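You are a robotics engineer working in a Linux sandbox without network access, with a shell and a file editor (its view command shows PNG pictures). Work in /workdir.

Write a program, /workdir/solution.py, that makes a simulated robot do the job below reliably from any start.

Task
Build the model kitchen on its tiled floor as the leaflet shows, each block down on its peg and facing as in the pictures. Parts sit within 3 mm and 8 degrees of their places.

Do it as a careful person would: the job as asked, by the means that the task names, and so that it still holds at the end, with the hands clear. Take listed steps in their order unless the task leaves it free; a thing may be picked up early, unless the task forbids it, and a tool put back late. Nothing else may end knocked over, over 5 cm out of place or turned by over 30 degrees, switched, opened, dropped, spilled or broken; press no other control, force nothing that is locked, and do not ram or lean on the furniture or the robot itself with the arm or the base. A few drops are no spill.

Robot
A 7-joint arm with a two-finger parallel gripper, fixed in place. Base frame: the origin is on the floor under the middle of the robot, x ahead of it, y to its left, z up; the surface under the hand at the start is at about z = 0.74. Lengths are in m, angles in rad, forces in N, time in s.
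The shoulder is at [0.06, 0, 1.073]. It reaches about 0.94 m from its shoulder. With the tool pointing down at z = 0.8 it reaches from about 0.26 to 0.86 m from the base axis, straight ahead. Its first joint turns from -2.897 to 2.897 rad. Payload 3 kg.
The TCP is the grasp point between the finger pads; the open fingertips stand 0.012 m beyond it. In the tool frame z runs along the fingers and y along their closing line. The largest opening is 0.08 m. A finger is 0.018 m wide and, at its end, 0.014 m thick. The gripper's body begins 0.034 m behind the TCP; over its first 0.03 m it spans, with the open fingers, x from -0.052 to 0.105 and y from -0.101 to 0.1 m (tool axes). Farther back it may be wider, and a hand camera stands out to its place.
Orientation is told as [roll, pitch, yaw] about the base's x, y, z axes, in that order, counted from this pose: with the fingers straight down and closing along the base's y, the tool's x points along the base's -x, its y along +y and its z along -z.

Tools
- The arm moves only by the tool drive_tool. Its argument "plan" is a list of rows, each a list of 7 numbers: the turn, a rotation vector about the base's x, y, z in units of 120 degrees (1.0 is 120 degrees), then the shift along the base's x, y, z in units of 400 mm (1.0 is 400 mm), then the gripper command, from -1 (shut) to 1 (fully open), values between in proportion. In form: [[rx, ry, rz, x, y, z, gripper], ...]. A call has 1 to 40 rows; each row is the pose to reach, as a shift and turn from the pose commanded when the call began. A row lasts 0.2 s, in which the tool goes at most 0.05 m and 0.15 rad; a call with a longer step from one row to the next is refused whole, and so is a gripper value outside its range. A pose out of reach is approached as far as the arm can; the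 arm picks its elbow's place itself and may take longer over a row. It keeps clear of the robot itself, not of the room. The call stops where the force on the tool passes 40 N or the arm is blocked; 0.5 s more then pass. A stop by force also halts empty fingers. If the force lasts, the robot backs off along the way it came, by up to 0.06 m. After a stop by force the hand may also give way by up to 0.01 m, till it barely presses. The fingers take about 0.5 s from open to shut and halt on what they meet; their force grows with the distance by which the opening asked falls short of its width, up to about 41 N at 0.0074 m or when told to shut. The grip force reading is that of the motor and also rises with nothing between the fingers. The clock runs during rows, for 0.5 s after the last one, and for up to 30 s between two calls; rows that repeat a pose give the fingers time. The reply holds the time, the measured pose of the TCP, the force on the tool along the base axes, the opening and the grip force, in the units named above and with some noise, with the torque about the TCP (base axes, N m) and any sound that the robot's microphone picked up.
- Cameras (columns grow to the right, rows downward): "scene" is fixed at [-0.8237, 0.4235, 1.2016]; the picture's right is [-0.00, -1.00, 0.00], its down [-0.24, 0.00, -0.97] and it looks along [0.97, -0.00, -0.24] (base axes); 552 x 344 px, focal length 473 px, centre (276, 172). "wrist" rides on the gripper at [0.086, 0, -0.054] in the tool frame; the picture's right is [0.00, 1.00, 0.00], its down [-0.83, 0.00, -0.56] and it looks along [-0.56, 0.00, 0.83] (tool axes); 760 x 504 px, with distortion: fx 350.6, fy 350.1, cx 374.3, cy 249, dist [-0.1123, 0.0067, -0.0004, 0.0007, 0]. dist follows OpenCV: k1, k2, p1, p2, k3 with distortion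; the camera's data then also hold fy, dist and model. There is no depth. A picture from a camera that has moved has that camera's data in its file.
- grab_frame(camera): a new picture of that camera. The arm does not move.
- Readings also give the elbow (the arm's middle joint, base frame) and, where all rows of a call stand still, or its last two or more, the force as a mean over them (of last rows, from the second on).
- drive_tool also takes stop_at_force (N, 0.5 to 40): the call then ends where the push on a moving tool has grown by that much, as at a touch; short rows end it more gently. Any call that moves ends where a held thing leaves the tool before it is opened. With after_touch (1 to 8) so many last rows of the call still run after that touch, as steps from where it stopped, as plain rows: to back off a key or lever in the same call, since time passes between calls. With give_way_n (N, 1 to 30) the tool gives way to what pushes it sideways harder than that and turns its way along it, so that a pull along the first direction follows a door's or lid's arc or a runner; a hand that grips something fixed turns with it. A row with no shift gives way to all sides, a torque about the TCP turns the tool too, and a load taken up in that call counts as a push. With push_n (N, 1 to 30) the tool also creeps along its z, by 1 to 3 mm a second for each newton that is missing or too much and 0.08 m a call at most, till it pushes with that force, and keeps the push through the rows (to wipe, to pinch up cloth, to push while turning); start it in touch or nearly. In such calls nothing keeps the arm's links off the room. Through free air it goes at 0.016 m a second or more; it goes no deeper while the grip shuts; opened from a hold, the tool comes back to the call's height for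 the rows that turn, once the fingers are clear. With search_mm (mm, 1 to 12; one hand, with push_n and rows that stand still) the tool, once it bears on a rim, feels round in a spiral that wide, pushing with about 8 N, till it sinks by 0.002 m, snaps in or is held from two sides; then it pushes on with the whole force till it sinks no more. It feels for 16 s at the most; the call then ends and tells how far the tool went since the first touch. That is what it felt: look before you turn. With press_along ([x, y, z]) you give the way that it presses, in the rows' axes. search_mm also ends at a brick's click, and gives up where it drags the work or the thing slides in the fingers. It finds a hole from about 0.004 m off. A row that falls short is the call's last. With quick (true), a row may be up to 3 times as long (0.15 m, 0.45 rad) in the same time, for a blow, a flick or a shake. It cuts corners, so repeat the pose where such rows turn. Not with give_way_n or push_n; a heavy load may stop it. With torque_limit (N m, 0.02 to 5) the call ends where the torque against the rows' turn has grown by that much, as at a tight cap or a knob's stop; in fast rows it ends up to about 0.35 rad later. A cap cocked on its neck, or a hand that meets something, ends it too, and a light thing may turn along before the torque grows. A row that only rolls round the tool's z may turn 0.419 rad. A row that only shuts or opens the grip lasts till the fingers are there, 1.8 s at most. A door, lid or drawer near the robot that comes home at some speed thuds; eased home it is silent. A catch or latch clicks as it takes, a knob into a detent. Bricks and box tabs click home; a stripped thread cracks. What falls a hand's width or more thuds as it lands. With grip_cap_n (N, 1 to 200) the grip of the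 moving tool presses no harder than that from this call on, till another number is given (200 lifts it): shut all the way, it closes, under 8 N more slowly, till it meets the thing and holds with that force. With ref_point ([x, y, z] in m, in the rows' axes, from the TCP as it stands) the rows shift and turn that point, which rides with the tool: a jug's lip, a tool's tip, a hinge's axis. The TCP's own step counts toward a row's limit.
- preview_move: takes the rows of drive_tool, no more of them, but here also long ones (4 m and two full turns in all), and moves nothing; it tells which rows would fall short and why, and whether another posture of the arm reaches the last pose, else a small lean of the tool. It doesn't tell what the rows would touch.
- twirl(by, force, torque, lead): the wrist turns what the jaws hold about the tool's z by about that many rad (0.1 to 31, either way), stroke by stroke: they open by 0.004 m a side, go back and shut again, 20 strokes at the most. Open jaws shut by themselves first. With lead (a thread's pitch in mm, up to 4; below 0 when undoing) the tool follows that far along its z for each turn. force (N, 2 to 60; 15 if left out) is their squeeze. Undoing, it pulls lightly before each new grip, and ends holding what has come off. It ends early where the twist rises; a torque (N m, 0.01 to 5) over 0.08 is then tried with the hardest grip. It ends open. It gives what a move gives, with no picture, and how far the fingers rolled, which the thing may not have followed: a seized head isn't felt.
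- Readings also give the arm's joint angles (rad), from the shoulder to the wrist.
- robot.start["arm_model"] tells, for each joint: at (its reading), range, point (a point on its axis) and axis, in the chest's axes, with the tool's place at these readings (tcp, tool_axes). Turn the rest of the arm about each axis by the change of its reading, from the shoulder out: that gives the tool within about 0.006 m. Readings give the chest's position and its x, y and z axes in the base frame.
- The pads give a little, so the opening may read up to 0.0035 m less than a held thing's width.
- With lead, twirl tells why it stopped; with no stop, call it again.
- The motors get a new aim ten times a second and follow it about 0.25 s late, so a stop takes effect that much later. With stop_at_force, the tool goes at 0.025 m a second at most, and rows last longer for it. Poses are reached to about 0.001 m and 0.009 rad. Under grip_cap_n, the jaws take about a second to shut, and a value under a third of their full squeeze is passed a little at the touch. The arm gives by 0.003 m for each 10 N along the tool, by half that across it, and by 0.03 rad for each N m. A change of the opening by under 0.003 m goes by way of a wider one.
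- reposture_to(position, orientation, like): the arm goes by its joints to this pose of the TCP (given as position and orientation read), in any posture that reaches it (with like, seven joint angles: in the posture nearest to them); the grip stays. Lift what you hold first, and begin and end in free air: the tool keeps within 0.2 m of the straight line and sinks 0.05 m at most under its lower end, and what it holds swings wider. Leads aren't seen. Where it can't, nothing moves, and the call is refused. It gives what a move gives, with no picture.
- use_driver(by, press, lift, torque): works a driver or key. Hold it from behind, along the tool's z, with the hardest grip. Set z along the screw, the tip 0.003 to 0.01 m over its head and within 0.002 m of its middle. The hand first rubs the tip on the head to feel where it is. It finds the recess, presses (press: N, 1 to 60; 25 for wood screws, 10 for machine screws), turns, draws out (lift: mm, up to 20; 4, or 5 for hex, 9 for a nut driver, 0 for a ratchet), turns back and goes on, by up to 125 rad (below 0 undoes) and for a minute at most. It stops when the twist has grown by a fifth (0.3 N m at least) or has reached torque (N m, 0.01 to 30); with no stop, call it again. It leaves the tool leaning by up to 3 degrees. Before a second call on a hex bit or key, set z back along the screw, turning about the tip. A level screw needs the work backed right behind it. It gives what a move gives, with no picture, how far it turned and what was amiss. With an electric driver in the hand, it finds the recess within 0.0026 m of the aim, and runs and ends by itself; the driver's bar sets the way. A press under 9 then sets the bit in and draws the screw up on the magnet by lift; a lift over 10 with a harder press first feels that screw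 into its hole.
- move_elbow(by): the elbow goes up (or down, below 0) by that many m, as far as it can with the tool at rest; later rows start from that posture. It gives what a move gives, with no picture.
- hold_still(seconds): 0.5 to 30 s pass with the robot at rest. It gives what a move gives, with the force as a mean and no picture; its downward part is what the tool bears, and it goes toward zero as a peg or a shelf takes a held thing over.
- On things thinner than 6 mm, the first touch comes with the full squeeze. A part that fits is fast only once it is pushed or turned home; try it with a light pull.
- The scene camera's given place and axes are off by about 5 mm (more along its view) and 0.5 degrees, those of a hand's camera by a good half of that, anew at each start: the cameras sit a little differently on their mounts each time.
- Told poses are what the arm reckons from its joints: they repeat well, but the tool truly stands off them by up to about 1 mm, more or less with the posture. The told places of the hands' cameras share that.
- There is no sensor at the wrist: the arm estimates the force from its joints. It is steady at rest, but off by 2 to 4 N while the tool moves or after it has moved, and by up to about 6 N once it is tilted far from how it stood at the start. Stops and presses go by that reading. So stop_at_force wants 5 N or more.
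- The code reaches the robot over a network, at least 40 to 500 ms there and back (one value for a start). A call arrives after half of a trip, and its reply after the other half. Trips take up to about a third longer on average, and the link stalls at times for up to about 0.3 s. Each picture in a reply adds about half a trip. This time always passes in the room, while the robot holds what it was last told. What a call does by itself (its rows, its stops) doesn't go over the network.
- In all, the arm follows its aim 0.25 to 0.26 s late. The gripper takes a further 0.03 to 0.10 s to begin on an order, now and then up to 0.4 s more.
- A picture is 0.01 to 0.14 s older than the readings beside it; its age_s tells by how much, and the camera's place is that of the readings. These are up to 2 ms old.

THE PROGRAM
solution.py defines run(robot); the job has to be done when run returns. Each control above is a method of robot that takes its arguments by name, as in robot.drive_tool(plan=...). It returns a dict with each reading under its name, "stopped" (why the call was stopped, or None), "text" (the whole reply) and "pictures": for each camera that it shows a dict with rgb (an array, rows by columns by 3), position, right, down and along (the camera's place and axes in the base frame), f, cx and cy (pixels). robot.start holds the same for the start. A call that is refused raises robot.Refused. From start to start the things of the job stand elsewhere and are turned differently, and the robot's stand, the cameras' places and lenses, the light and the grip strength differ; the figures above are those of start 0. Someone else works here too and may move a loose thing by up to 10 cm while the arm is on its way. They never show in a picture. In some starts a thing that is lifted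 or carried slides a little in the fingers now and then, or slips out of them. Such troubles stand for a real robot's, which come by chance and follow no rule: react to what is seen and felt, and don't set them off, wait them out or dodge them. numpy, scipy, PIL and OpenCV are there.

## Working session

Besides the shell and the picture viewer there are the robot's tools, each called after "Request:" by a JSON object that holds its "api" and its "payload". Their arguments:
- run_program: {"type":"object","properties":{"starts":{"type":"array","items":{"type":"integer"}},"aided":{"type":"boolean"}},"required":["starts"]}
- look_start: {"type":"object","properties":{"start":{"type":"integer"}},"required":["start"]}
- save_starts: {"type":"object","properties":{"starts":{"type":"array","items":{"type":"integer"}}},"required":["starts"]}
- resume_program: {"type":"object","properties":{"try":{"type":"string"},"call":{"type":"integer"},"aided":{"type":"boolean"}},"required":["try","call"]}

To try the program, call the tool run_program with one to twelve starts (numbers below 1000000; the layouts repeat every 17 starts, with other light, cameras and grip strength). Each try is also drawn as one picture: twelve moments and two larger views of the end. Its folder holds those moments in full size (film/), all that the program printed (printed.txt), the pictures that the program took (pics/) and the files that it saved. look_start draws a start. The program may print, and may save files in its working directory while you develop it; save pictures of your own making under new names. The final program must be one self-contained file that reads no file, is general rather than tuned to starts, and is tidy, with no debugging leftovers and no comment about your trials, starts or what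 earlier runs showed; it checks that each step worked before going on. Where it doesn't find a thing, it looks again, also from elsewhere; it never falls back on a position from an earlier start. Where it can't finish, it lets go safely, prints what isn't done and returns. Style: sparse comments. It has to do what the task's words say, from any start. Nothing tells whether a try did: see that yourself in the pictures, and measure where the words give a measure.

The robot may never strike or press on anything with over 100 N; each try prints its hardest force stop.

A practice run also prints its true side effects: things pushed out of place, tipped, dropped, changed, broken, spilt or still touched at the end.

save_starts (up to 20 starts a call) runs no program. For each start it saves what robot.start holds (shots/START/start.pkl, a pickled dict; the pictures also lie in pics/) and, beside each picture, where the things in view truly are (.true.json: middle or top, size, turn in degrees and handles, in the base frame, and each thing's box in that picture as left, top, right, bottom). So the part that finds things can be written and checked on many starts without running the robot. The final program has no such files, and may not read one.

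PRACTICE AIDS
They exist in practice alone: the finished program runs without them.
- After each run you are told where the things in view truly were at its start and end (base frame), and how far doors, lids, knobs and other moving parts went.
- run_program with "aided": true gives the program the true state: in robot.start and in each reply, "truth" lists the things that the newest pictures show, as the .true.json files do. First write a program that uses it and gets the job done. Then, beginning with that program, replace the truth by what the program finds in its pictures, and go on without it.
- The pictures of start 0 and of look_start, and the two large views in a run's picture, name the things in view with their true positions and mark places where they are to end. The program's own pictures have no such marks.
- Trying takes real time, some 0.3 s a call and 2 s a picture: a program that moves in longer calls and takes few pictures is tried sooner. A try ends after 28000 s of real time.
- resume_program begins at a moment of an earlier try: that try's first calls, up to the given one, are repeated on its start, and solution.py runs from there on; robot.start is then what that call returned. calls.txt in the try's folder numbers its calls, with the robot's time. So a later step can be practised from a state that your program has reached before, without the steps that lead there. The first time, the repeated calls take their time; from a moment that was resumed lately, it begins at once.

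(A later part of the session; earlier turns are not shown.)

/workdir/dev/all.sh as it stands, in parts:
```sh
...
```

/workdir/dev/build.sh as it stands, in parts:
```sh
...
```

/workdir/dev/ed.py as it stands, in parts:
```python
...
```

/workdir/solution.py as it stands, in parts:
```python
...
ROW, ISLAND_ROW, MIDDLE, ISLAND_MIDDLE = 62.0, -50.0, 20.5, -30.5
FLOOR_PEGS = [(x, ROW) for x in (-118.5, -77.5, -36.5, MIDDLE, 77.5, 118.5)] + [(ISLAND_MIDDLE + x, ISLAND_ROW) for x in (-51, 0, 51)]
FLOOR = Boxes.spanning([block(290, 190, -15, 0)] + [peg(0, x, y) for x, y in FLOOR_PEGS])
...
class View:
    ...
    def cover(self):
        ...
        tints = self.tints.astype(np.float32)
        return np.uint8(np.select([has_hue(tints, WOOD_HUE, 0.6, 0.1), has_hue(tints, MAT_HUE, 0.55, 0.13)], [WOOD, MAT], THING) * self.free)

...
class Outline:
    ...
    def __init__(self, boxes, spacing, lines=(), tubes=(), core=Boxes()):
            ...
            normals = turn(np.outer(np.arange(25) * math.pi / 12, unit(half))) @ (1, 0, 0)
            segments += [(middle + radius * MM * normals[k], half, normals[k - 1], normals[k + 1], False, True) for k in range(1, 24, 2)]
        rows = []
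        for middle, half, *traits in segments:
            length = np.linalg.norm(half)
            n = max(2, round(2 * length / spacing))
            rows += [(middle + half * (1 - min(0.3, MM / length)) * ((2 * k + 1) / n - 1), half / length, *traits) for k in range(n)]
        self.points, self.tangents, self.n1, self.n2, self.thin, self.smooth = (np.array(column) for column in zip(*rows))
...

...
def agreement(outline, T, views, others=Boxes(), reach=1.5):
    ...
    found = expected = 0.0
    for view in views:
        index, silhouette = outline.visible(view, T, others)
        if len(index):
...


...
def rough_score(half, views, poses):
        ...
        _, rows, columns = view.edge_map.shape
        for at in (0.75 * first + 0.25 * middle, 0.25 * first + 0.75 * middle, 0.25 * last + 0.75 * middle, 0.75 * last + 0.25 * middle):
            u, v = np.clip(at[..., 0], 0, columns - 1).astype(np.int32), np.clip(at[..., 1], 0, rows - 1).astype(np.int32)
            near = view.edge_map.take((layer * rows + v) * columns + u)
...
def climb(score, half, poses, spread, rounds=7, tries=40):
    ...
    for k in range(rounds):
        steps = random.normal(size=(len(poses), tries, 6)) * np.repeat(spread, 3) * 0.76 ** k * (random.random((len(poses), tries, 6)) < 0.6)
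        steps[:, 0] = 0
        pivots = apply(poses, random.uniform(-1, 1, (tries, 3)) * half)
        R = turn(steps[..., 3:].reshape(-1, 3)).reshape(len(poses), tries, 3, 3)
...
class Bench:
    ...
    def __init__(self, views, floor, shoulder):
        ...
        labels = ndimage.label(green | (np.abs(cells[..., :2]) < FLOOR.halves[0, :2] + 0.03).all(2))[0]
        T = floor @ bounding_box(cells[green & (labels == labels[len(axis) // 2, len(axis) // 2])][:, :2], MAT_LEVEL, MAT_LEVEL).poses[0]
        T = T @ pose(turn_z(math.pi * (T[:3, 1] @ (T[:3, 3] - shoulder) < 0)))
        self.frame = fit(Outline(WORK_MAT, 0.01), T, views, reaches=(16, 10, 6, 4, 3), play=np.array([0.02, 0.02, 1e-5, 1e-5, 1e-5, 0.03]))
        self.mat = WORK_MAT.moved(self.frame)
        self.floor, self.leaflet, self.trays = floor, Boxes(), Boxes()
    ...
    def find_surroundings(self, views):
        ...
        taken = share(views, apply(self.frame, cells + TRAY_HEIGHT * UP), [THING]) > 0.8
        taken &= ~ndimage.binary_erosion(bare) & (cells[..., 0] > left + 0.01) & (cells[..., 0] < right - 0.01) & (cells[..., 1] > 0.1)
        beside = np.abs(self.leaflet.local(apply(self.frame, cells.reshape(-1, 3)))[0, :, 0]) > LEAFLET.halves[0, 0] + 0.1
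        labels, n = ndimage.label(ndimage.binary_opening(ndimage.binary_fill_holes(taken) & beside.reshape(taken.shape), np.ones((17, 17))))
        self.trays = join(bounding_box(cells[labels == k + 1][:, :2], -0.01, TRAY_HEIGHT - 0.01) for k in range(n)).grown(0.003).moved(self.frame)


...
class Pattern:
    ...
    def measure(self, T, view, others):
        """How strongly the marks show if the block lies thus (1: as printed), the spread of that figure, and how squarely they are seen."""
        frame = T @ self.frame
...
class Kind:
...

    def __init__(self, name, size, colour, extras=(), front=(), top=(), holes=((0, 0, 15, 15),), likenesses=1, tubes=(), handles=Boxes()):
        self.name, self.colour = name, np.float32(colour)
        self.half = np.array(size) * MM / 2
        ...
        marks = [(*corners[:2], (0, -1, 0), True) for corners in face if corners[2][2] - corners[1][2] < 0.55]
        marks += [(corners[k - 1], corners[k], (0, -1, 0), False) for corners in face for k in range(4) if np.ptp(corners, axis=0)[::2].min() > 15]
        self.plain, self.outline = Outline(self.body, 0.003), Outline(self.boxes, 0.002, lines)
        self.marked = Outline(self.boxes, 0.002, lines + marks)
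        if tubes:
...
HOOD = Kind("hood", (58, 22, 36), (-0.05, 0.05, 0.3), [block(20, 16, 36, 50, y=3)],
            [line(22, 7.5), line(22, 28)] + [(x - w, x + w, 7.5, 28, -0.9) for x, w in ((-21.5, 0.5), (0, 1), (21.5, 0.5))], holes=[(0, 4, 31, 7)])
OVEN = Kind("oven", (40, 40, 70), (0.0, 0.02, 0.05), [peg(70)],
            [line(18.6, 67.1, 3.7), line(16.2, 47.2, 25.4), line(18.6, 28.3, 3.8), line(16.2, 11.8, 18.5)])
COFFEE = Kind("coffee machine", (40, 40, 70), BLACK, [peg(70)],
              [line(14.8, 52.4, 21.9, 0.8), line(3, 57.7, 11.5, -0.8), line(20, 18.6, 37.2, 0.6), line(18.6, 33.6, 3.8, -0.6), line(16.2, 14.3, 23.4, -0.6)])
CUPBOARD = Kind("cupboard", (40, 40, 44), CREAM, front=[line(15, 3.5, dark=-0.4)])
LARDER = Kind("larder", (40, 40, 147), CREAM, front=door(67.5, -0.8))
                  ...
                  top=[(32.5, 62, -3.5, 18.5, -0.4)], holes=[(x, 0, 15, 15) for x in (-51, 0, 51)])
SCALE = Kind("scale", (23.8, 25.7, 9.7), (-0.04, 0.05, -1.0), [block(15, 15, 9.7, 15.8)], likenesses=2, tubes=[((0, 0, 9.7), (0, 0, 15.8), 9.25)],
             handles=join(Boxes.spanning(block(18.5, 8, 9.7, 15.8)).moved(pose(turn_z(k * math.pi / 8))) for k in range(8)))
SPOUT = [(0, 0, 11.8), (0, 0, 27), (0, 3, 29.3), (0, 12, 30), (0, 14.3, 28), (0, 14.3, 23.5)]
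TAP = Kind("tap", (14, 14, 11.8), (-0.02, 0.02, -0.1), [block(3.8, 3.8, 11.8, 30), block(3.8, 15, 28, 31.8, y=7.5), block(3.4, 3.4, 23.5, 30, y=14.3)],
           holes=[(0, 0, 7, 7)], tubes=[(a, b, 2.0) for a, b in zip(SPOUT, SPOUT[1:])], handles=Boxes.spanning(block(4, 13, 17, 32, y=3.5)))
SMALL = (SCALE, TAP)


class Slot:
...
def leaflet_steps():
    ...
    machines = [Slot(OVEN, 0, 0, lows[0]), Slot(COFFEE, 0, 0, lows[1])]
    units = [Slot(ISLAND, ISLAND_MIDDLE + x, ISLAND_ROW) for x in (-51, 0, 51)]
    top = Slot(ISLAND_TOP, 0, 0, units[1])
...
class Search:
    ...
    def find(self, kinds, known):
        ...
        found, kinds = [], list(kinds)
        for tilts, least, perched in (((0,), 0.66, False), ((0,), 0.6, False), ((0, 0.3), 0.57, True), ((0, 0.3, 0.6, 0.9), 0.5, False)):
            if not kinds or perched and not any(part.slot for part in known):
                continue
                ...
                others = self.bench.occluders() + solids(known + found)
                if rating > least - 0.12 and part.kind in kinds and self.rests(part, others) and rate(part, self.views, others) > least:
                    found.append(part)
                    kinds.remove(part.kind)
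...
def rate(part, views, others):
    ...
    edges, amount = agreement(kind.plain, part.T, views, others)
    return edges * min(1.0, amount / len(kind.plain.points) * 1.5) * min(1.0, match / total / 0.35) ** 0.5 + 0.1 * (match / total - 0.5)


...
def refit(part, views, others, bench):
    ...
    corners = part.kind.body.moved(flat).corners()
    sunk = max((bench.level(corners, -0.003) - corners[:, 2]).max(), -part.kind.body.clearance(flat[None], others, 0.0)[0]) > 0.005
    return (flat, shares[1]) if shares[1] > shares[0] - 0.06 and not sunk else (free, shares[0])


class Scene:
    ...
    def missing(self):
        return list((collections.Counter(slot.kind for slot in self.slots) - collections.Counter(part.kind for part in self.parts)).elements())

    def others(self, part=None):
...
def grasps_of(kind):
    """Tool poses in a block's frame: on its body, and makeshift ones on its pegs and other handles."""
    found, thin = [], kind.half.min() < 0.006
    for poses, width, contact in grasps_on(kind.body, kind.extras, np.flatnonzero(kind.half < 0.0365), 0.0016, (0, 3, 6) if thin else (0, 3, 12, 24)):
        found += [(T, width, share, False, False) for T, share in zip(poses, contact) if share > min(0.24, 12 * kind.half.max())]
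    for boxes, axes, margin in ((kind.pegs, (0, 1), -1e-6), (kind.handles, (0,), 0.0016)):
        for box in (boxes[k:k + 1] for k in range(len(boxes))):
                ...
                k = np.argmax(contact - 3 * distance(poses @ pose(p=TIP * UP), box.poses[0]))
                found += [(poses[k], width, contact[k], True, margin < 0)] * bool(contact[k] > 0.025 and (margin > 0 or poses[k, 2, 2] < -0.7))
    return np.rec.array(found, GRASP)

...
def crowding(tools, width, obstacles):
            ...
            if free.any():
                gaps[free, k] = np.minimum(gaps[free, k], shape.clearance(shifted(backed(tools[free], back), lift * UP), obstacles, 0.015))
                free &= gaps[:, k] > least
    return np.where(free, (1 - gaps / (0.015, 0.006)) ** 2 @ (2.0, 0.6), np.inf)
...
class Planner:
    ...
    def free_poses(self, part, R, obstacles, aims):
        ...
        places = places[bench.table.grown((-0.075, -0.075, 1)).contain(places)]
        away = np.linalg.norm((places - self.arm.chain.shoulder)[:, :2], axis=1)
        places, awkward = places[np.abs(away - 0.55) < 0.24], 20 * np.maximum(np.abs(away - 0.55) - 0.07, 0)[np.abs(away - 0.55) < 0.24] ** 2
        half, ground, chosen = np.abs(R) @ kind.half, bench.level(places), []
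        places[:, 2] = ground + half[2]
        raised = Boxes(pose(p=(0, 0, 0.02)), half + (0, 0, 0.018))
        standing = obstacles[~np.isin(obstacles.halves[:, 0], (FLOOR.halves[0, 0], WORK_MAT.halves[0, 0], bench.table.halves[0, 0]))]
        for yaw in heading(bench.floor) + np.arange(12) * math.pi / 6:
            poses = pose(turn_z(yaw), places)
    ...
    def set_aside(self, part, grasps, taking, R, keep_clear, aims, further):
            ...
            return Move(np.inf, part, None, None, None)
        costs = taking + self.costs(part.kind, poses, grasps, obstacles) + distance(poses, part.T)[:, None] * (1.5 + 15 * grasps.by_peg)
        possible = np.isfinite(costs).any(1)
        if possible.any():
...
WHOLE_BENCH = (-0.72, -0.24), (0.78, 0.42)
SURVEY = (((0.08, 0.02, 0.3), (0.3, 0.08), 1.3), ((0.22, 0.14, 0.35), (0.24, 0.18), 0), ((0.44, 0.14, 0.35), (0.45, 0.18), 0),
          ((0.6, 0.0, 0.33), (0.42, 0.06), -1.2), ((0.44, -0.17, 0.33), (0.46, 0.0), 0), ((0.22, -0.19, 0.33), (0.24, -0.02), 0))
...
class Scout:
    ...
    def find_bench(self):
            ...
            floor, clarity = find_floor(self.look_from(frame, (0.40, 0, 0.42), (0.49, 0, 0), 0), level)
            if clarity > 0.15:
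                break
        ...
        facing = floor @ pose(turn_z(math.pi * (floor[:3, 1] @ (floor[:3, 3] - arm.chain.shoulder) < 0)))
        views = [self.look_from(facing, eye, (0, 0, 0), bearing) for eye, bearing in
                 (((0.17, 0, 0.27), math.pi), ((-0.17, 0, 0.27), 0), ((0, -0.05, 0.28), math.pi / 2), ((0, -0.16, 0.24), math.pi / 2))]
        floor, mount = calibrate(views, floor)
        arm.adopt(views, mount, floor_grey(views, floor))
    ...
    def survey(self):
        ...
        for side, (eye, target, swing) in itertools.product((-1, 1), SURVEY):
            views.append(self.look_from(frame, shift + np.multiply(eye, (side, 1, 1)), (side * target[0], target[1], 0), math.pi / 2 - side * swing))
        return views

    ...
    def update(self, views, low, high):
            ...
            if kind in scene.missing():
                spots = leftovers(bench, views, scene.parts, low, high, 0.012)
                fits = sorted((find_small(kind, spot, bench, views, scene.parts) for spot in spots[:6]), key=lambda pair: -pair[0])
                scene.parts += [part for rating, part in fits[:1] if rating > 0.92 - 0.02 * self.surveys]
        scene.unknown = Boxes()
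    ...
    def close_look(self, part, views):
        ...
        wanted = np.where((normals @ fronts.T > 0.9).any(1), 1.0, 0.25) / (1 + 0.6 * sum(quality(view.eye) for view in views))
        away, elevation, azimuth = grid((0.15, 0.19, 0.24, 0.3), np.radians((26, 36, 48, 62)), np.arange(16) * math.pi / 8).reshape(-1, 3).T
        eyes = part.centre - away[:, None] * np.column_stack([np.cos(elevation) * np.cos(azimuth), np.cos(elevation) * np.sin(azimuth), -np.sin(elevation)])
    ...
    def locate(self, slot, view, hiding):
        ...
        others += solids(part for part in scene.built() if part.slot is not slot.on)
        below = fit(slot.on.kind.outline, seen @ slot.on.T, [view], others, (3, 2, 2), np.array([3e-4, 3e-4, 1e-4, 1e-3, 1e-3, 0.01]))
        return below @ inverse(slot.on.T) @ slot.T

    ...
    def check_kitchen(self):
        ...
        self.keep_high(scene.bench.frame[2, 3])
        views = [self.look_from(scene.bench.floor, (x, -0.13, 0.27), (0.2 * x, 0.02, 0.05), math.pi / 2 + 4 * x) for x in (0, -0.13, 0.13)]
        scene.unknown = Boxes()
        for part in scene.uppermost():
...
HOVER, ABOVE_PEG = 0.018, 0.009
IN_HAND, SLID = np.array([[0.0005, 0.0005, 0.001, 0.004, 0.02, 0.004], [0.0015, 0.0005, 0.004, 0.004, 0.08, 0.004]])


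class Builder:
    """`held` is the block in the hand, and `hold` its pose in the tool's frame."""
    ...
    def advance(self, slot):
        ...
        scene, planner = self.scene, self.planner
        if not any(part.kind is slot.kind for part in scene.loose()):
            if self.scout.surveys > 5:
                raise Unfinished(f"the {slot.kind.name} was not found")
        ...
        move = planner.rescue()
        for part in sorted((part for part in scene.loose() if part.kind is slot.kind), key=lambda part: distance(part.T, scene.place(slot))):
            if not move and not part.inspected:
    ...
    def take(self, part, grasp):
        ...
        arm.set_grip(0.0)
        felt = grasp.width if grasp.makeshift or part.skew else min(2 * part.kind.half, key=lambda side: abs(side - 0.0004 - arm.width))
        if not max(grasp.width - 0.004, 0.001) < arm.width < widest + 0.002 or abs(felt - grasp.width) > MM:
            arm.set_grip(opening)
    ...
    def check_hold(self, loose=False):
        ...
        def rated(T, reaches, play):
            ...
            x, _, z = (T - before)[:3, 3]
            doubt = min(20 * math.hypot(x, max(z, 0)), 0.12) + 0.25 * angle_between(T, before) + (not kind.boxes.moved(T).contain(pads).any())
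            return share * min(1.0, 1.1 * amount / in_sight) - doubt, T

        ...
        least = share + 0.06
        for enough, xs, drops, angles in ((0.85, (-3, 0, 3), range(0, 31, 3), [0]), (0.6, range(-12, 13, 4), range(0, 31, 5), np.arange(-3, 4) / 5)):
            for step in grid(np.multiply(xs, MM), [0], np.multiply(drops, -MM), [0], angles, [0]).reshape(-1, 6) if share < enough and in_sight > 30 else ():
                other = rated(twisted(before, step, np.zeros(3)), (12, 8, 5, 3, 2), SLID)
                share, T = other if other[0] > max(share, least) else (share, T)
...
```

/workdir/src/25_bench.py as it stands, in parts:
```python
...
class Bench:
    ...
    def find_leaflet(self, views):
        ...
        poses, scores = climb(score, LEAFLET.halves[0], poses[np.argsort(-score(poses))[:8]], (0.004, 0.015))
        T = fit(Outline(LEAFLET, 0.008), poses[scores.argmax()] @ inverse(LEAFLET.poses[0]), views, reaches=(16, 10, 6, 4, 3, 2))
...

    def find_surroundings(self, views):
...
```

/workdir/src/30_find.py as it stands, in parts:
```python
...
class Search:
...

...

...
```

```bash
cd /workdir; cp -r src /tmp/src_colour; python3 - <<'EOF'
exec(open('dev/ed.py').read())
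sub(SCOUT,"if clarity > 0.15:","if clarity > 0.08:")
sub(PARTS,'''FLOOR_PEGS = [(x, ROW) for x in (-118.5, -77.5, -36.5, MIDDLE, 77.5, 118.5)] + [(ISLAND_MIDDLE + x, ISLAND_ROW) for x in (-51, 0, 51)]''',
'''FLOOR_PEGS = ([(x, ROW) for x in (-118.5, -77.5, -36.5, MIDDLE, 77.5, 118.5)]
              + [(ISLAND_MIDDLE + x, ISLAND_ROW) for x in (-51, 0, 51)])''')
sub(VIEW,'''        return np.uint8(np.select([has_hue(tints, WOOD_HUE, 0.6, 0.1), has_hue(tints, MAT_HUE, 0.55, 0.13)], [WOOD, MAT], THING) * self.free)''',
'''        wood, mat = has_hue(tints, WOOD_HUE, 0.6, 0.1), has_hue(tints, MAT_HUE, 0.55, 0.13)
        return np.uint8(np.select([wood, mat], [WOOD, MAT], THING) * self.free)''')
sub(VIEW,'''            segments += [(middle + radius * MM * normals[k], half, normals[k - 1], normals[k + 1], False, True) for k in range(1, 24, 2)]''',
'''            segments += [(middle + radius * MM * normals[k], half, normals[k - 1], normals[k + 1], False, True)
                         for k in range(1, 24, 2)]''')
sub(VIEW,'''            n = max(2, round(2 * length / spacing))
            rows += [(middle + half * (1 - min(0.3, MM / length)) * ((2 * k + 1) / n - 1), half / length, *traits) for k in range(n)]''',
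'''            n, inner = max(2, round(2 * length / spacing)), half * (1 - min(0.3, MM / length))
            rows += [(middle + inner * ((2 * k + 1) / n - 1), half / length, *traits) for k in range(n)]''')
sub(VIEW,'''        for at in (0.75 * first + 0.25 * middle, 0.25 * first + 0.75 * middle, 0.25 * last + 0.75 * middle, 0.75 * last + 0.25 * middle):
''','''        for end, f in itertools.product((first, last), (0.25, 0.75)):
            at = f * end + (1 - f) * middle
''')
sub(VIEW,'''        steps = random.normal(size=(len(poses), tries, 6)) * np.repeat(spread, 3) * 0.76 ** k * (random.random((len(poses), tries, 6)) < 0.6)
''','''        steps = random.normal(size=(len(poses), tries, 6)) * np.repeat(spread, 3) * 0.76 ** k
        steps *= random.random(steps.shape) < 0.6
''')
sub(BENCH,'''        T = floor @ bounding_box(cells[green & (labels == labels[len(axis) // 2, len(axis) // 2])][:, :2], MAT_LEVEL, MAT_LEVEL).poses[0]
''','''        green &= labels == labels[len(axis) // 2, len(axis) // 2]
        T = floor @ bounding_box(cells[green][:, :2], MAT_LEVEL, MAT_LEVEL).poses[0]
''')
sub(BENCH,'''        self.frame = fit(Outline(WORK_MAT, 0.01), T, views, reaches=(16, 10, 6, 4, 3), play=np.array([0.02, 0.02, 1e-5, 1e-5, 1e-5, 0.03]))
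''','''        play = np.array([0.02, 0.02, 1e-5, 1e-5, 1e-5, 0.03])
        self.frame = fit(Outline(WORK_MAT, 0.01), T, views, reaches=(16, 10, 6, 4, 3), play=play)
''')
sub(BENCH,'''        T = fit(Outline(LEAFLET, 0.008), poses[scores.argmax()] @ inverse(LEAFLET.poses[0]), views, reaches=(16, 10, 6, 4, 3, 2))
        self.leaflet = Boxes(T @ LEAFLET.poses[0] @ pose(p=(0, 0.12, 0)), LEAFLET.halves + (0, 0.12, 0))
''','''        T = fit(Outline(Boxes(np.eye(4), LEAFLET.halves), 0.008), poses[scores.argmax()], views, reaches=(16, 10, 6, 4, 3, 2))
        self.leaflet = Boxes(T @ pose(p=(0, 0.12, 0)), LEAFLET.halves + (0, 0.12, 0))
''')
sub(BENCH,'''        taken &= ~ndimage.binary_erosion(bare) & (cells[..., 0] > left + 0.01) & (cells[..., 0] < right - 0.01) & (cells[..., 1] > 0.1)
''','''        taken &= ~ndimage.binary_erosion(bare) & np.outer((xs > left + 0.01) & (xs < right - 0.01), ys > 0.1)
''')
sub(BENCH,'''        labels, n = ndimage.label(ndimage.binary_opening(ndimage.binary_fill_holes(taken) & beside.reshape(taken.shape), np.ones((17, 17))))
        self.trays = join(bounding_box(cells[labels == k + 1][:, :2], -0.01, TRAY_HEIGHT - 0.01) for k in range(n)).grown(0.003).moved(self.frame)
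''','''        taken = ndimage.binary_fill_holes(taken) & beside.reshape(taken.shape)
        labels, n = ndimage.label(ndimage.binary_opening(taken, np.ones((17, 17))))
        trays = join(bounding_box(cells[labels == k + 1][:, :2], -0.01, TRAY_HEIGHT - 0.01) for k in range(n))
        self.trays = trays.grown(0.003).moved(self.frame)
''')
sub(KINDS,'''"""How strongly the marks show if the block lies thus (1: as printed), the spread of that figure, and how squarely they are seen."""''',
'''"""How strongly the marks show (1: as printed), the spread of that figure, and how squarely they are seen."""''')
sub(KINDS,'''front=(), top=(), holes=((0, 0, 15, 15),), likenesses=1, tubes=(), handles=Boxes()):''','''front=(), top=(), holes=((0, 0, 15, 15),),
                 likenesses=1, tubes=(), handles=Boxes()):''')
sub(KINDS,'''        marks += [(corners[k - 1], corners[k], (0, -1, 0), False) for corners in face for k in range(4) if np.ptp(corners, axis=0)[::2].min() > 15]
''','''        marks += [(corners[k - 1], corners[k], (0, -1, 0), False)
                  for corners in face if np.ptp(corners, axis=0)[::2].min() > 15 for k in range(4)]
''')
sub(KINDS,'''(0, 1), (21.5, 0.5))], holes=[(0, 4, 31, 7)])''','''(0, 1), (21.5, 0.5))],
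            holes=[(0, 4, 31, 7)])''')
sub(KINDS,'''line(20, 18.6, 37.2, 0.6), line(18.6, 33.6''','''line(20, 18.6, 37.2, 0.6),
               line(18.6, 33.6''')
sub(KINDS,'''likenesses=2, tubes=[((0, 0, 9.7), (0, 0, 15.8), 9.25)],''','''likenesses=2,
             tubes=[((0, 0, 9.7), (0, 0, 15.8), 9.25)],''')
rep(KINDS,'TAP = Kind(','SMALL =','''TAP = Kind("tap", (14, 14, 11.8), (-0.02, 0.02, -0.1),
           [block(3.8, 3.8, 11.8, 30), block(3.8, 15, 28, 31.8, y=7.5), block(3.4, 3.4, 23.5, 30, y=14.3)],
           holes=[(0, 0, 7, 7)], tubes=[(a, b, 2.0) for a, b in zip(SPOUT, SPOUT[1:])],
           handles=Boxes.spanning(block(4, 13, 17, 32, y=3.5)))
''')
rep(KINDS,'    units = [Slot(ISLAND',None,'''    cupboards = [Slot(CUPBOARD, 0, 0, slot) for slot in machines]
    tall = [Slot(FRIDGE, -77.5, ROW), Slot(LARDER, -118.5, ROW), Slot(LARDER, 118.5, ROW)]
    units = [Slot(ISLAND, ISLAND_MIDDLE + x, ISLAND_ROW) for x in (-51, 0, 51)]
    top = Slot(ISLAND_TOP, 0, 0, units[1])
    return [wide, *lows, hob, splashback, Slot(HOOD, 0, -4, splashback), *machines, *cupboards, *tall, *units, top,
            Slot(TAP, 47.2, -16, top), Slot(SCALE, -50, 4.5, top)]
''')
sub(FIND,'''        for tilts, least, perched in (((0,), 0.66, False), ((0,), 0.6, False), ((0, 0.3), 0.57, True), ((0, 0.3, 0.6, 0.9), 0.5, False)):
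''','''        for tilts, least, perched in self.PASSES:
''')
sub(FIND,'''-0.003, 0.215
''','''-0.003, 0.215
    PASSES = ((0,), 0.66, False), ((0,), 0.6, False), ((0, 0.3), 0.57, True), ((0, 0.3, 0.6, 0.9), 0.5, False)
''')
sub(FIND,'''                if rating > least - 0.12 and part.kind in kinds and self.rests(part, others) and rate(part, self.views, others) > least:
''','''                likely = rating > least - 0.12 and part.kind in kinds and self.rests(part, others)
                if likely and rate(part, self.views, others) > least:
''')
sub(FIND,'''    return edges * min(1.0, amount / len(kind.plain.points) * 1.5) * min(1.0, match / total / 0.35) ** 0.5 + 0.1 * (match / total - 0.5)
''','''    edges, colour = edges * min(1.0, amount / len(kind.plain.points) * 1.5), match / total
    return edges * min(1.0, colour / 0.35) ** 0.5 + 0.1 * (colour - 0.5)
''')
sub(FIND,'''    sunk = max((bench.level(corners, -0.003) - corners[:, 2]).max(), -part.kind.body.clearance(flat[None], others, 0.0)[0]) > 0.005
    return (flat, shares[1]) if shares[1] > shares[0] - 0.06 and not sunk else (free, shares[0])
''','''    gap = min((corners[:, 2] - bench.level(corners, -0.003)).min(), part.kind.body.clearance(flat[None], others, 0.0)[0])
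    return (flat, shares[1]) if shares[1] > shares[0] - 0.06 and gap >= -0.005 else (free, shares[0])
''')
sub(FIND,'''        return list((collections.Counter(slot.kind for slot in self.slots) - collections.Counter(part.kind for part in self.parts)).elements())
''','''        needed, found = (collections.Counter(thing.kind for thing in things) for things in (self.slots, self.parts))
        return list((needed - found).elements())
''')
sub(PLAN,'''    found, thin = [], kind.half.min() < 0.006
    for poses, width, contact in grasps_on(kind.body, kind.extras, np.flatnonzero(kind.half < 0.0365), 0.0016, (0, 3, 6) if thin else (0, 3, 12, 24)):
        found += [(T, width, share, False, False) for T, share in zip(poses, contact) if share > min(0.24, 12 * kind.half.max())]
''','''    found, least = [], min(0.24, 12 * kind.half.max())
    easings = (0, 3, 6) if kind.half.min() < 0.006 else (0, 3, 12, 24)
    for poses, width, contact in grasps_on(kind.body, kind.extras, np.flatnonzero(kind.half < 0.0365), 0.0016, easings):
        found += [(T, width, share, False, False) for T, share in zip(poses, contact) if share > least]
''')
sub(PLAN,'''                found += [(poses[k], width, contact[k], True, margin < 0)] * bool(contact[k] > 0.025 and (margin > 0 or poses[k, 2, 2] < -0.7))
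''','''                if contact[k] > 0.025 and (margin > 0 or poses[k, 2, 2] < -0.7):
                    found.append((poses[k], width, contact[k], True, margin < 0))
''')
sub(PLAN,'''                gaps[free, k] = np.minimum(gaps[free, k], shape.clearance(shifted(backed(tools[free], back), lift * UP), obstacles, 0.015))
''','''                poses = shifted(backed(tools[free], back), lift * UP)
                gaps[free, k] = np.minimum(gaps[free, k], shape.clearance(poses, obstacles, 0.015))
''')
sub(PLAN,'''        away = np.linalg.norm((places - self.arm.chain.shoulder)[:, :2], axis=1)
        places, awkward = places[np.abs(away - 0.55) < 0.24], 20 * np.maximum(np.abs(away - 0.55) - 0.07, 0)[np.abs(away - 0.55) < 0.24] ** 2
''','''        stretch = np.abs(np.linalg.norm((places - self.arm.chain.shoulder)[:, :2], axis=1) - 0.55)
        places, awkward = places[stretch < 0.24], 20 * np.maximum(stretch[stretch < 0.24] - 0.07, 0) ** 2
''')
sub(PLAN,'''        standing = obstacles[~np.isin(obstacles.halves[:, 0], (FLOOR.halves[0, 0], WORK_MAT.halves[0, 0], bench.table.halves[0, 0]))]
''','''        standing = obstacles[~np.isin(obstacles.halves[:, 0], (FLOOR[:1] + WORK_MAT + bench.table).halves[:, 0])]
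''')
sub(PLAN,'''        costs = taking + self.costs(part.kind, poses, grasps, obstacles) + distance(poses, part.T)[:, None] * (1.5 + 15 * grasps.by_peg)
''','''        carrying = distance(poses, part.T)[:, None] * (1.5 + 15 * grasps.by_peg)
        costs = taking + self.costs(part.kind, poses, grasps, obstacles) + carrying
''')
rep(SCOUT,'SURVEY = ','FACES =','''# Where the camera stands, where it looks and how it is swung: round the floor, and over one half of the bench.
ROUND_FLOOR = (((0.17, 0, 0.27), math.pi), ((-0.17, 0, 0.27), 0),
               ((0, -0.05, 0.28), math.pi / 2), ((0, -0.16, 0.24), math.pi / 2))
SURVEY = (((0.08, 0.02, 0.3), (0.3, 0.08, 0), 1.3), ((0.22, 0.14, 0.35), (0.24, 0.18, 0), 0),
          ((0.44, 0.14, 0.35), (0.45, 0.18, 0), 0), ((0.6, 0.0, 0.33), (0.42, 0.06, 0), -1.2),
          ((0.44, -0.17, 0.33), (0.46, 0.0, 0), 0), ((0.22, -0.19, 0.33), (0.24, -0.02, 0), 0))
''')
rep(SCOUT,'        views = [self.look_from(facing','        floor, mount = calib','''        views = [self.look_from(facing, eye, (0, 0, 0), bearing) for eye, bearing in ROUND_FLOOR]
''')
sub(SCOUT,'''            views.append(self.look_from(frame, shift + np.multiply(eye, (side, 1, 1)), (side * target[0], target[1], 0), math.pi / 2 - side * swing))
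''','''            mirror = np.array([side, 1, 1])
            views.append(self.look_from(frame, shift + mirror * eye, mirror * target, math.pi / 2 - side * swing))
''')
sub(SCOUT,'''                spots = leftovers(bench, views, scene.parts, low, high, 0.012)
                fits = sorted((find_small(kind, spot, bench, views, scene.parts) for spot in spots[:6]), key=lambda pair: -pair[0])
''','''                spots = leftovers(bench, views, scene.parts, low, high, 0.012)[:6]
                fits = sorted((find_small(kind, spot, bench, views, scene.parts) for spot in spots), key=lambda pair: -pair[0])
''')
rep(SCOUT,'        away, elevation, azimuth','        for view in views:\n            gains','''        places = grid((0.15, 0.19, 0.24, 0.3), np.radians((26, 36, 48, 62)), np.arange(16) * math.pi / 8)
        away, elevation, azimuth = places.reshape(-1, 3).T
        along = np.column_stack([np.cos(elevation) * np.cos(azimuth), np.cos(elevation) * np.sin(azimuth), -np.sin(elevation)])
        eyes = part.centre - away[:, None] * along
        poses = arm.aimed(eyes, part.centre, azimuth)
        turning = np.abs(arm.chain.split(poses)[0] - arm.chain.split(arm.T)[0])
        gains = np.array([quality(eye) @ wanted for eye in eyes]) * (1 - 0.04 * turning)
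''')
sub(SCOUT,'''        below = fit(slot.on.kind.outline, seen @ slot.on.T, [view], others, (3, 2, 2), np.array([3e-4, 3e-4, 1e-4, 1e-3, 1e-3, 0.01]))
''','''        play = np.array([3e-4, 3e-4, 1e-4, 1e-3, 1e-3, 0.01])
        below = fit(slot.on.kind.outline, seen @ slot.on.T, [view], others, (3, 2, 2), play)
''')
sub(SCOUT,'''math.pi / 2 + 4 * x) for x in (0, -0.13, 0.13)]''','''math.pi / 2 + 4 * x)
                 for x in (0, -0.13, 0.13)]''')
sub(JOB,'''        if not any(part.kind is slot.kind for part in scene.loose()):
''','''        fitting = [part for part in scene.loose() if part.kind is slot.kind]
        if not fitting:
''')
sub(JOB,'''sorted((part for part in scene.loose() if part.kind is slot.kind), key=''','''sorted(fitting, key=''')
sub(JOB,'''        felt = grasp.width if grasp.makeshift or part.skew else min(2 * part.kind.half, key=lambda side: abs(side - 0.0004 - arm.width))
''','''        sides = [grasp.width] if grasp.makeshift or part.skew else 2 * part.kind.half
        felt = min(sides, key=lambda side: abs(side - 0.0004 - arm.width))
''')
sub(JOB,'''            doubt = min(20 * math.hypot(x, max(z, 0)), 0.12) + 0.25 * angle_between(T, before) + (not kind.boxes.moved(T).contain(pads).any())
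''','''            gripped = kind.boxes.moved(T).contain(pads).any()
            doubt = min(20 * math.hypot(x, max(z, 0)), 0.12) + 0.25 * angle_between(T, before) + (not gripped)
''')
rep(JOB,'        for enough, xs, drops','                other = rated(twisted(before','''        for enough, steps in ((0.85, SLIDES), (0.6, SLIDES_AND_TURNS)):
            for step in steps if share < enough and in_sight > 30 else ():
''')
sub(JOB,'''0.004, 0.08, 0.004]])
''','''0.004, 0.08, 0.004]])
SLIDES = grid(np.arange(-3, 4, 3) * MM, [0], np.arange(0, 31, 3) * -MM, [0], [0], [0]).reshape(-1, 6)
SLIDES_AND_TURNS = grid(np.arange(-12, 13, 4) * MM, [0], np.arange(0, 31, 5) * -MM, [0], np.arange(-3, 4) / 5, [0]).reshape(-1, 6)
''')
EOF
awk 'length>130{print FILENAME":"FNR":"length": "$0}' src/*.py; dev/build.sh dev/logger.py; python3 -m pyflakes solution.py 2>&1 | head; cat dev/plan.py | head -50
```

```text
python3.13: No module named pyflakes
exec(open('dev/det.py').read().split("if __name__")[0])
def scene_of(s):
    if not os.path.exists(f'/tmp/sc{s}.pkl'):
        sc,arm=scene_of0(s)
        pickle.dump(({k:(v.poses,v.halves) if isinstance(v,Boxes) else v for k,v in vars(sc.bench).items()},[(p.kind.name,p.T) for p in sc.parts]),open(f'/tmp/sc{s}.pkl','wb'))
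    b,parts=pickle.load(open(f'/tmp/sc{s}.pkl','rb')); sc=Scene(); sc.bench=Bench.__new__(Bench)
    for k,v in b.items(): setattr(sc.bench,k,Boxes(*v) if isinstance(v,tuple) else v)
    sc.parts=[Part(KINDS[n],T) for n,T in parts]
    class R: start=pickle.load(open(f'/workdir/shots/{s%17}/start.pkl','rb'))
    return sc,Arm(R)
def scene_of0(s):
    b,V=bench_of(s); sc=Scene(); sc.bench=b
    sc.parts=[Part(KINDS[n],T) for n,T in pickle.load(open(f'/tmp/ori{s}.pkl','rb'))]
    class R: start=pickle.load(open(f'/workdir/shots/{s%17}/start.pkl','rb'))
    for p in sc.parts:
        if p.kind is CUPBOARD:
            p.T=pose(turn_z(heading(p.T)),p.centre) if p.T[2,2]<.9 else p.T
        p.T=refit(p,nearest_views(V,p.centre,5),sc.occluders(p),b)[0]
    return sc,Arm(R)
def desc(sc,m):
    t0=m.part.T@m.grasp.pose; t1=m.goal@m.grasp.pose; f=apply(inverse(sc.bench.floor),m.goal[:3,3])*1000
    return f"{m.part.kind.name[:3]}{'' if m.slot else '>(%d,%d)'%tuple(f[:2])}{'P' if m.grasp.by_peg else 'H' if m.grasp.makeshift else ''}{'SKEW' if m.part.skew else ''}:{m.cost:.1f}/{math.degrees(math.acos(min(1,-t0[2,2]))):.0f}/{math.degrees(math.acos(min(1,-t1[2,2]))):.0f}"
if __name__=='__main__':
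  for s in map(int,sys.argv[1:]):
    sc,arm=scene_of(s); P=Planner(arm,sc); t0=time.time(); o=[]; safe=set()
    for it in range(36):
        if not sc.open_slots(): break
        slot=sc.open_slots()[0]; m=None
        m=P.rescue()
        if m: o.append('!')
        if not m:
            for p in sorted([p for p in sc.loose() if p.kind is slot.kind],key=lambda p:distance(p.T,sc.place(slot))-p.moves):
                m=P.towards(p,slot)
                if m: break
        if not m:
            g=grasps_of(p.kind); o.append(f'STUCK {slot.kind.name} r={np.linalg.norm((p.centre-arm.chain.shoulder)[:2]):.3f} {p.T[2]} {P.costs(p.kind,p.T[None],g,sc.obstacles(p),False).min()} {P.takings(p).min()}'); break
        o.append(desc(sc,m)) if (not m.slot or m.cost>3) else None
        G=m.grasp.pose; obs=sc.obstacles(m.part)
        m.part.T=skewed(m.part.T@G,m.part.skew)@inverse(G); a=backed(m.part.T@G,STAND_OFF)
        if arm.route(arm.T,a,hand(m.grasp.width+.006),sc.obstacles()) is None: o.append('NOROUTE1')
        if arm.route(shifted(m.part.T@G,.03*UP),shifted(m.goal@G,.018*UP),hand(m.grasp.width)+m.part.kind.boxes.moved(inverse(G)),obs) is None: o.append('NOROUTE2')
        arm.T=backed(m.goal@G,STAND_OFF)
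        m.part.T,m.part.slot=(m.goal if m.slot else laid_flat(m.part.kind,m.goal,sc.bench)),m.slot; m.part.moves+=1
    print(s,f'{time.time()-t0:.0f}s',' '.join(o),flush=True)
```

```bash
cd /workdir; rm -f /tmp/sc[0-9]*.pkl; (CAM=same dev/all.sh dev/stress.py; echo DARK; CAM=dark dev/all.sh dev/stress.py; echo PLAN; dev/all.sh dev/plan.py) > /tmp/reg.txt 2>&1; cut -c1-200 /tmp/reg.txt
```

```text
Still running in the background as job /tmp/bash_jobs.1000/3f93467afeee (pid 12744).
```

```bash
cd /workdir; cat /tmp/reg.txt | tail -100; cat /tmp/bash_jobs.1000/3f93467afeee/rc; ps aux --sort=-%cpu | head -5
```

```text
0 38s clarity 0.42 floor 0.0 frame 0 trays 2 missing [] odd [] [(0.66, 'island un'), (0.67, 'oven'), (0.68, 'hob')]
1 56s clarity 0.42 floor 0.0 frame 0 trays 2 missing [] odd [] [(0.64, 'hood'), (0.66, 'low drawe'), (0.72, 'larder')]
2 47s clarity 0.31 floor 0.0 frame 0 trays 2 missing [] odd [] [(0.7, 'oven'), (0.74, 'hood'), (0.74, 'island to')]
3 50s clarity 0.41 floor 0.0 frame 0 trays 2 missing [] odd [] [(0.71, 'splashbac'), (0.73, 'fridge'), (0.75, 'oven')]
4 66s clarity 0.40 floor 0.0 frame 0 trays 2 missing [] odd ['larder'] [(0.62, 'oven'), (0.71, 'hood'), (0.75, 'hob')]
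5 56s clarity 0.43 floor 0.0 frame 0 trays 2 missing [] odd [] [(0.63, 'cupboard'), (0.69, 'larder'), (0.73, 'hood')]
6 32s clarity 0.41 floor 0.0 frame 0 trays 2 missing [] odd [] [(0.73, 'hood'), (0.76, 'oven'), (0.78, 'island un')]
7 38s clarity 0.43 floor 0.0 frame 0 trays 2 missing [] odd [] [(0.63, 'cupboard'), (0.72, 'hood'), (0.72, 'island un')]
8 38s clarity 0.43 floor 0.0 frame 0 trays 2 missing [] odd [] [(0.69, 'hood'), (0.74, 'oven'), (0.75, 'hob')]
9 42s clarity 0.30 floor 0.0 frame 0 trays 2 missing [] odd [] [(0.75, 'hob'), (0.76, 'fridge'), (0.76, 'hood')]
10 57s clarity 0.42 floor 0.0 frame 0 trays 2 missing ['larder'] odd [] [(0.69, 'hood'), (0.73, 'island un'), (0.74, 'island un')]
11 56s clarity 0.41 floor 0.0 frame 0 trays 2 missing [] odd [] [(0.64, 'island to'), (0.66, 'larder'), (0.7, 'island un')]
12 57s clarity 0.43 floor 0.0 frame 0 trays 2 missing [] odd [] [(0.74, 'hood'), (0.75, 'splashbac'), (0.79, 'oven')]
13 50s clarity 0.42 floor 0.0 frame 0 trays 2 missing [] odd [] [(0.71, 'larder'), (0.71, 'oven'), (0.72, 'larder')]
14 49s clarity 0.42 floor 0.0 frame 0 trays 2 missing [] odd [] [(0.72, 'splashbac'), (0.74, 'hood'), (0.75, 'larder')]
15 57s clarity 0.42 floor 0.0 frame 0 trays 2 missing [] odd [] [(0.71, 'oven'), (0.75, 'hood'), (0.77, 'hob')]
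16 41s clarity 0.41 floor 0.0 frame 0 trays 2 missing [] odd [] [(0.75, 'island un'), (0.77, 'oven'), (0.77, 'splashbac')]
DARK
0 52s clarity 0.41 floor 0.0 frame 0 trays 2 missing [] odd [] [(0.64, 'island un'), (0.66, 'oven'), (0.68, 'hob')]
1 62s clarity 0.42 floor 0.0 frame 0 trays 2 missing [] odd [] [(0.6, 'hood'), (0.62, 'low drawe'), (0.67, 'island un')]
2 48s clarity 0.30 floor 0.0 frame 0 trays 2 missing [] odd [] [(0.64, 'oven'), (0.69, 'island un'), (0.7, 'hood')]
3 56s clarity 0.41 floor 0.0 frame 0 trays 2 missing [] odd [] [(0.68, 'fridge'), (0.69, 'island un'), (0.72, 'island un')]
4 64s clarity 0.39 floor 0.0 frame 0 trays 2 missing [] odd ['larder'] [(0.6, 'oven'), (0.68, 'hood'), (0.7, 'island un')]
5 90s clarity 0.42 floor 0.0 frame 0 trays 2 missing [] odd [] [(0.62, 'cupboard'), (0.66, 'larder'), (0.7, 'hood')]
6 53s clarity 0.41 floor 0.0 frame 0 trays 2 missing [] odd [] [(0.7, 'hood'), (0.71, 'oven'), (0.73, 'island un')]
7 55s clarity 0.42 floor 0.0 frame 0 trays 2 missing [] odd [] [(0.61, 'cupboard'), (0.67, 'island un'), (0.68, 'island un')]
8 64s clarity 0.43 floor 0.0 frame 0 trays 2 missing [] odd [] [(0.65, 'hood'), (0.69, 'island un'), (0.7, 'oven')]
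9 50s clarity 0.28 floor 0.0 frame 0 trays 2 missing [] odd [] [(0.7, 'island un'), (0.71, 'fridge'), (0.71, 'island un')]
10 47s clarity 0.41 floor 0.0 frame 0 trays 2 missing [] odd [] [(0.66, 'hood'), (0.69, 'island un'), (0.69, 'island un')]
11 58s clarity 0.41 floor 0.0 frame 0 trays 2 missing [] odd [] [(0.62, 'larder'), (0.63, 'island to'), (0.64, 'island un')]
12 53s clarity 0.43 floor 0.0 frame 0 trays 2 missing [] odd [] [(0.72, 'hood'), (0.75, 'larder'), (0.75, 'oven')]
13 40s clarity 0.42 floor 0.0 frame 0 trays 2 missing [] odd [] [(0.66, 'larder'), (0.67, 'larder'), (0.68, 'island un')]
14 39s clarity 0.41 floor 0.0 frame 0 trays 2 missing [] odd [] [(0.69, 'island un'), (0.7, 'island un'), (0.7, 'larder')]
15 33s clarity 0.42 floor 0.0 frame 0 trays 2 missing [] odd [] [(0.69, 'oven'), (0.72, 'hood'), (0.73, 'island un')]
16 33s clarity 0.41 floor 0.0 frame 0 trays 2 missing [] odd [] [(0.69, 'island un'), (0.74, 'island un'), (0.74, 'oven')]
PLAN
USER       PID %CPU %MEM    VSZ   RSS TTY      STAT START   TIME COMMAND
root     11423  0.3  0.0      0     0 ?        I    Dec23   0:34 [kdamond.0]cat: /tmp/bash_jobs.1000/3f93467afeee/rc: No such file or directory
```

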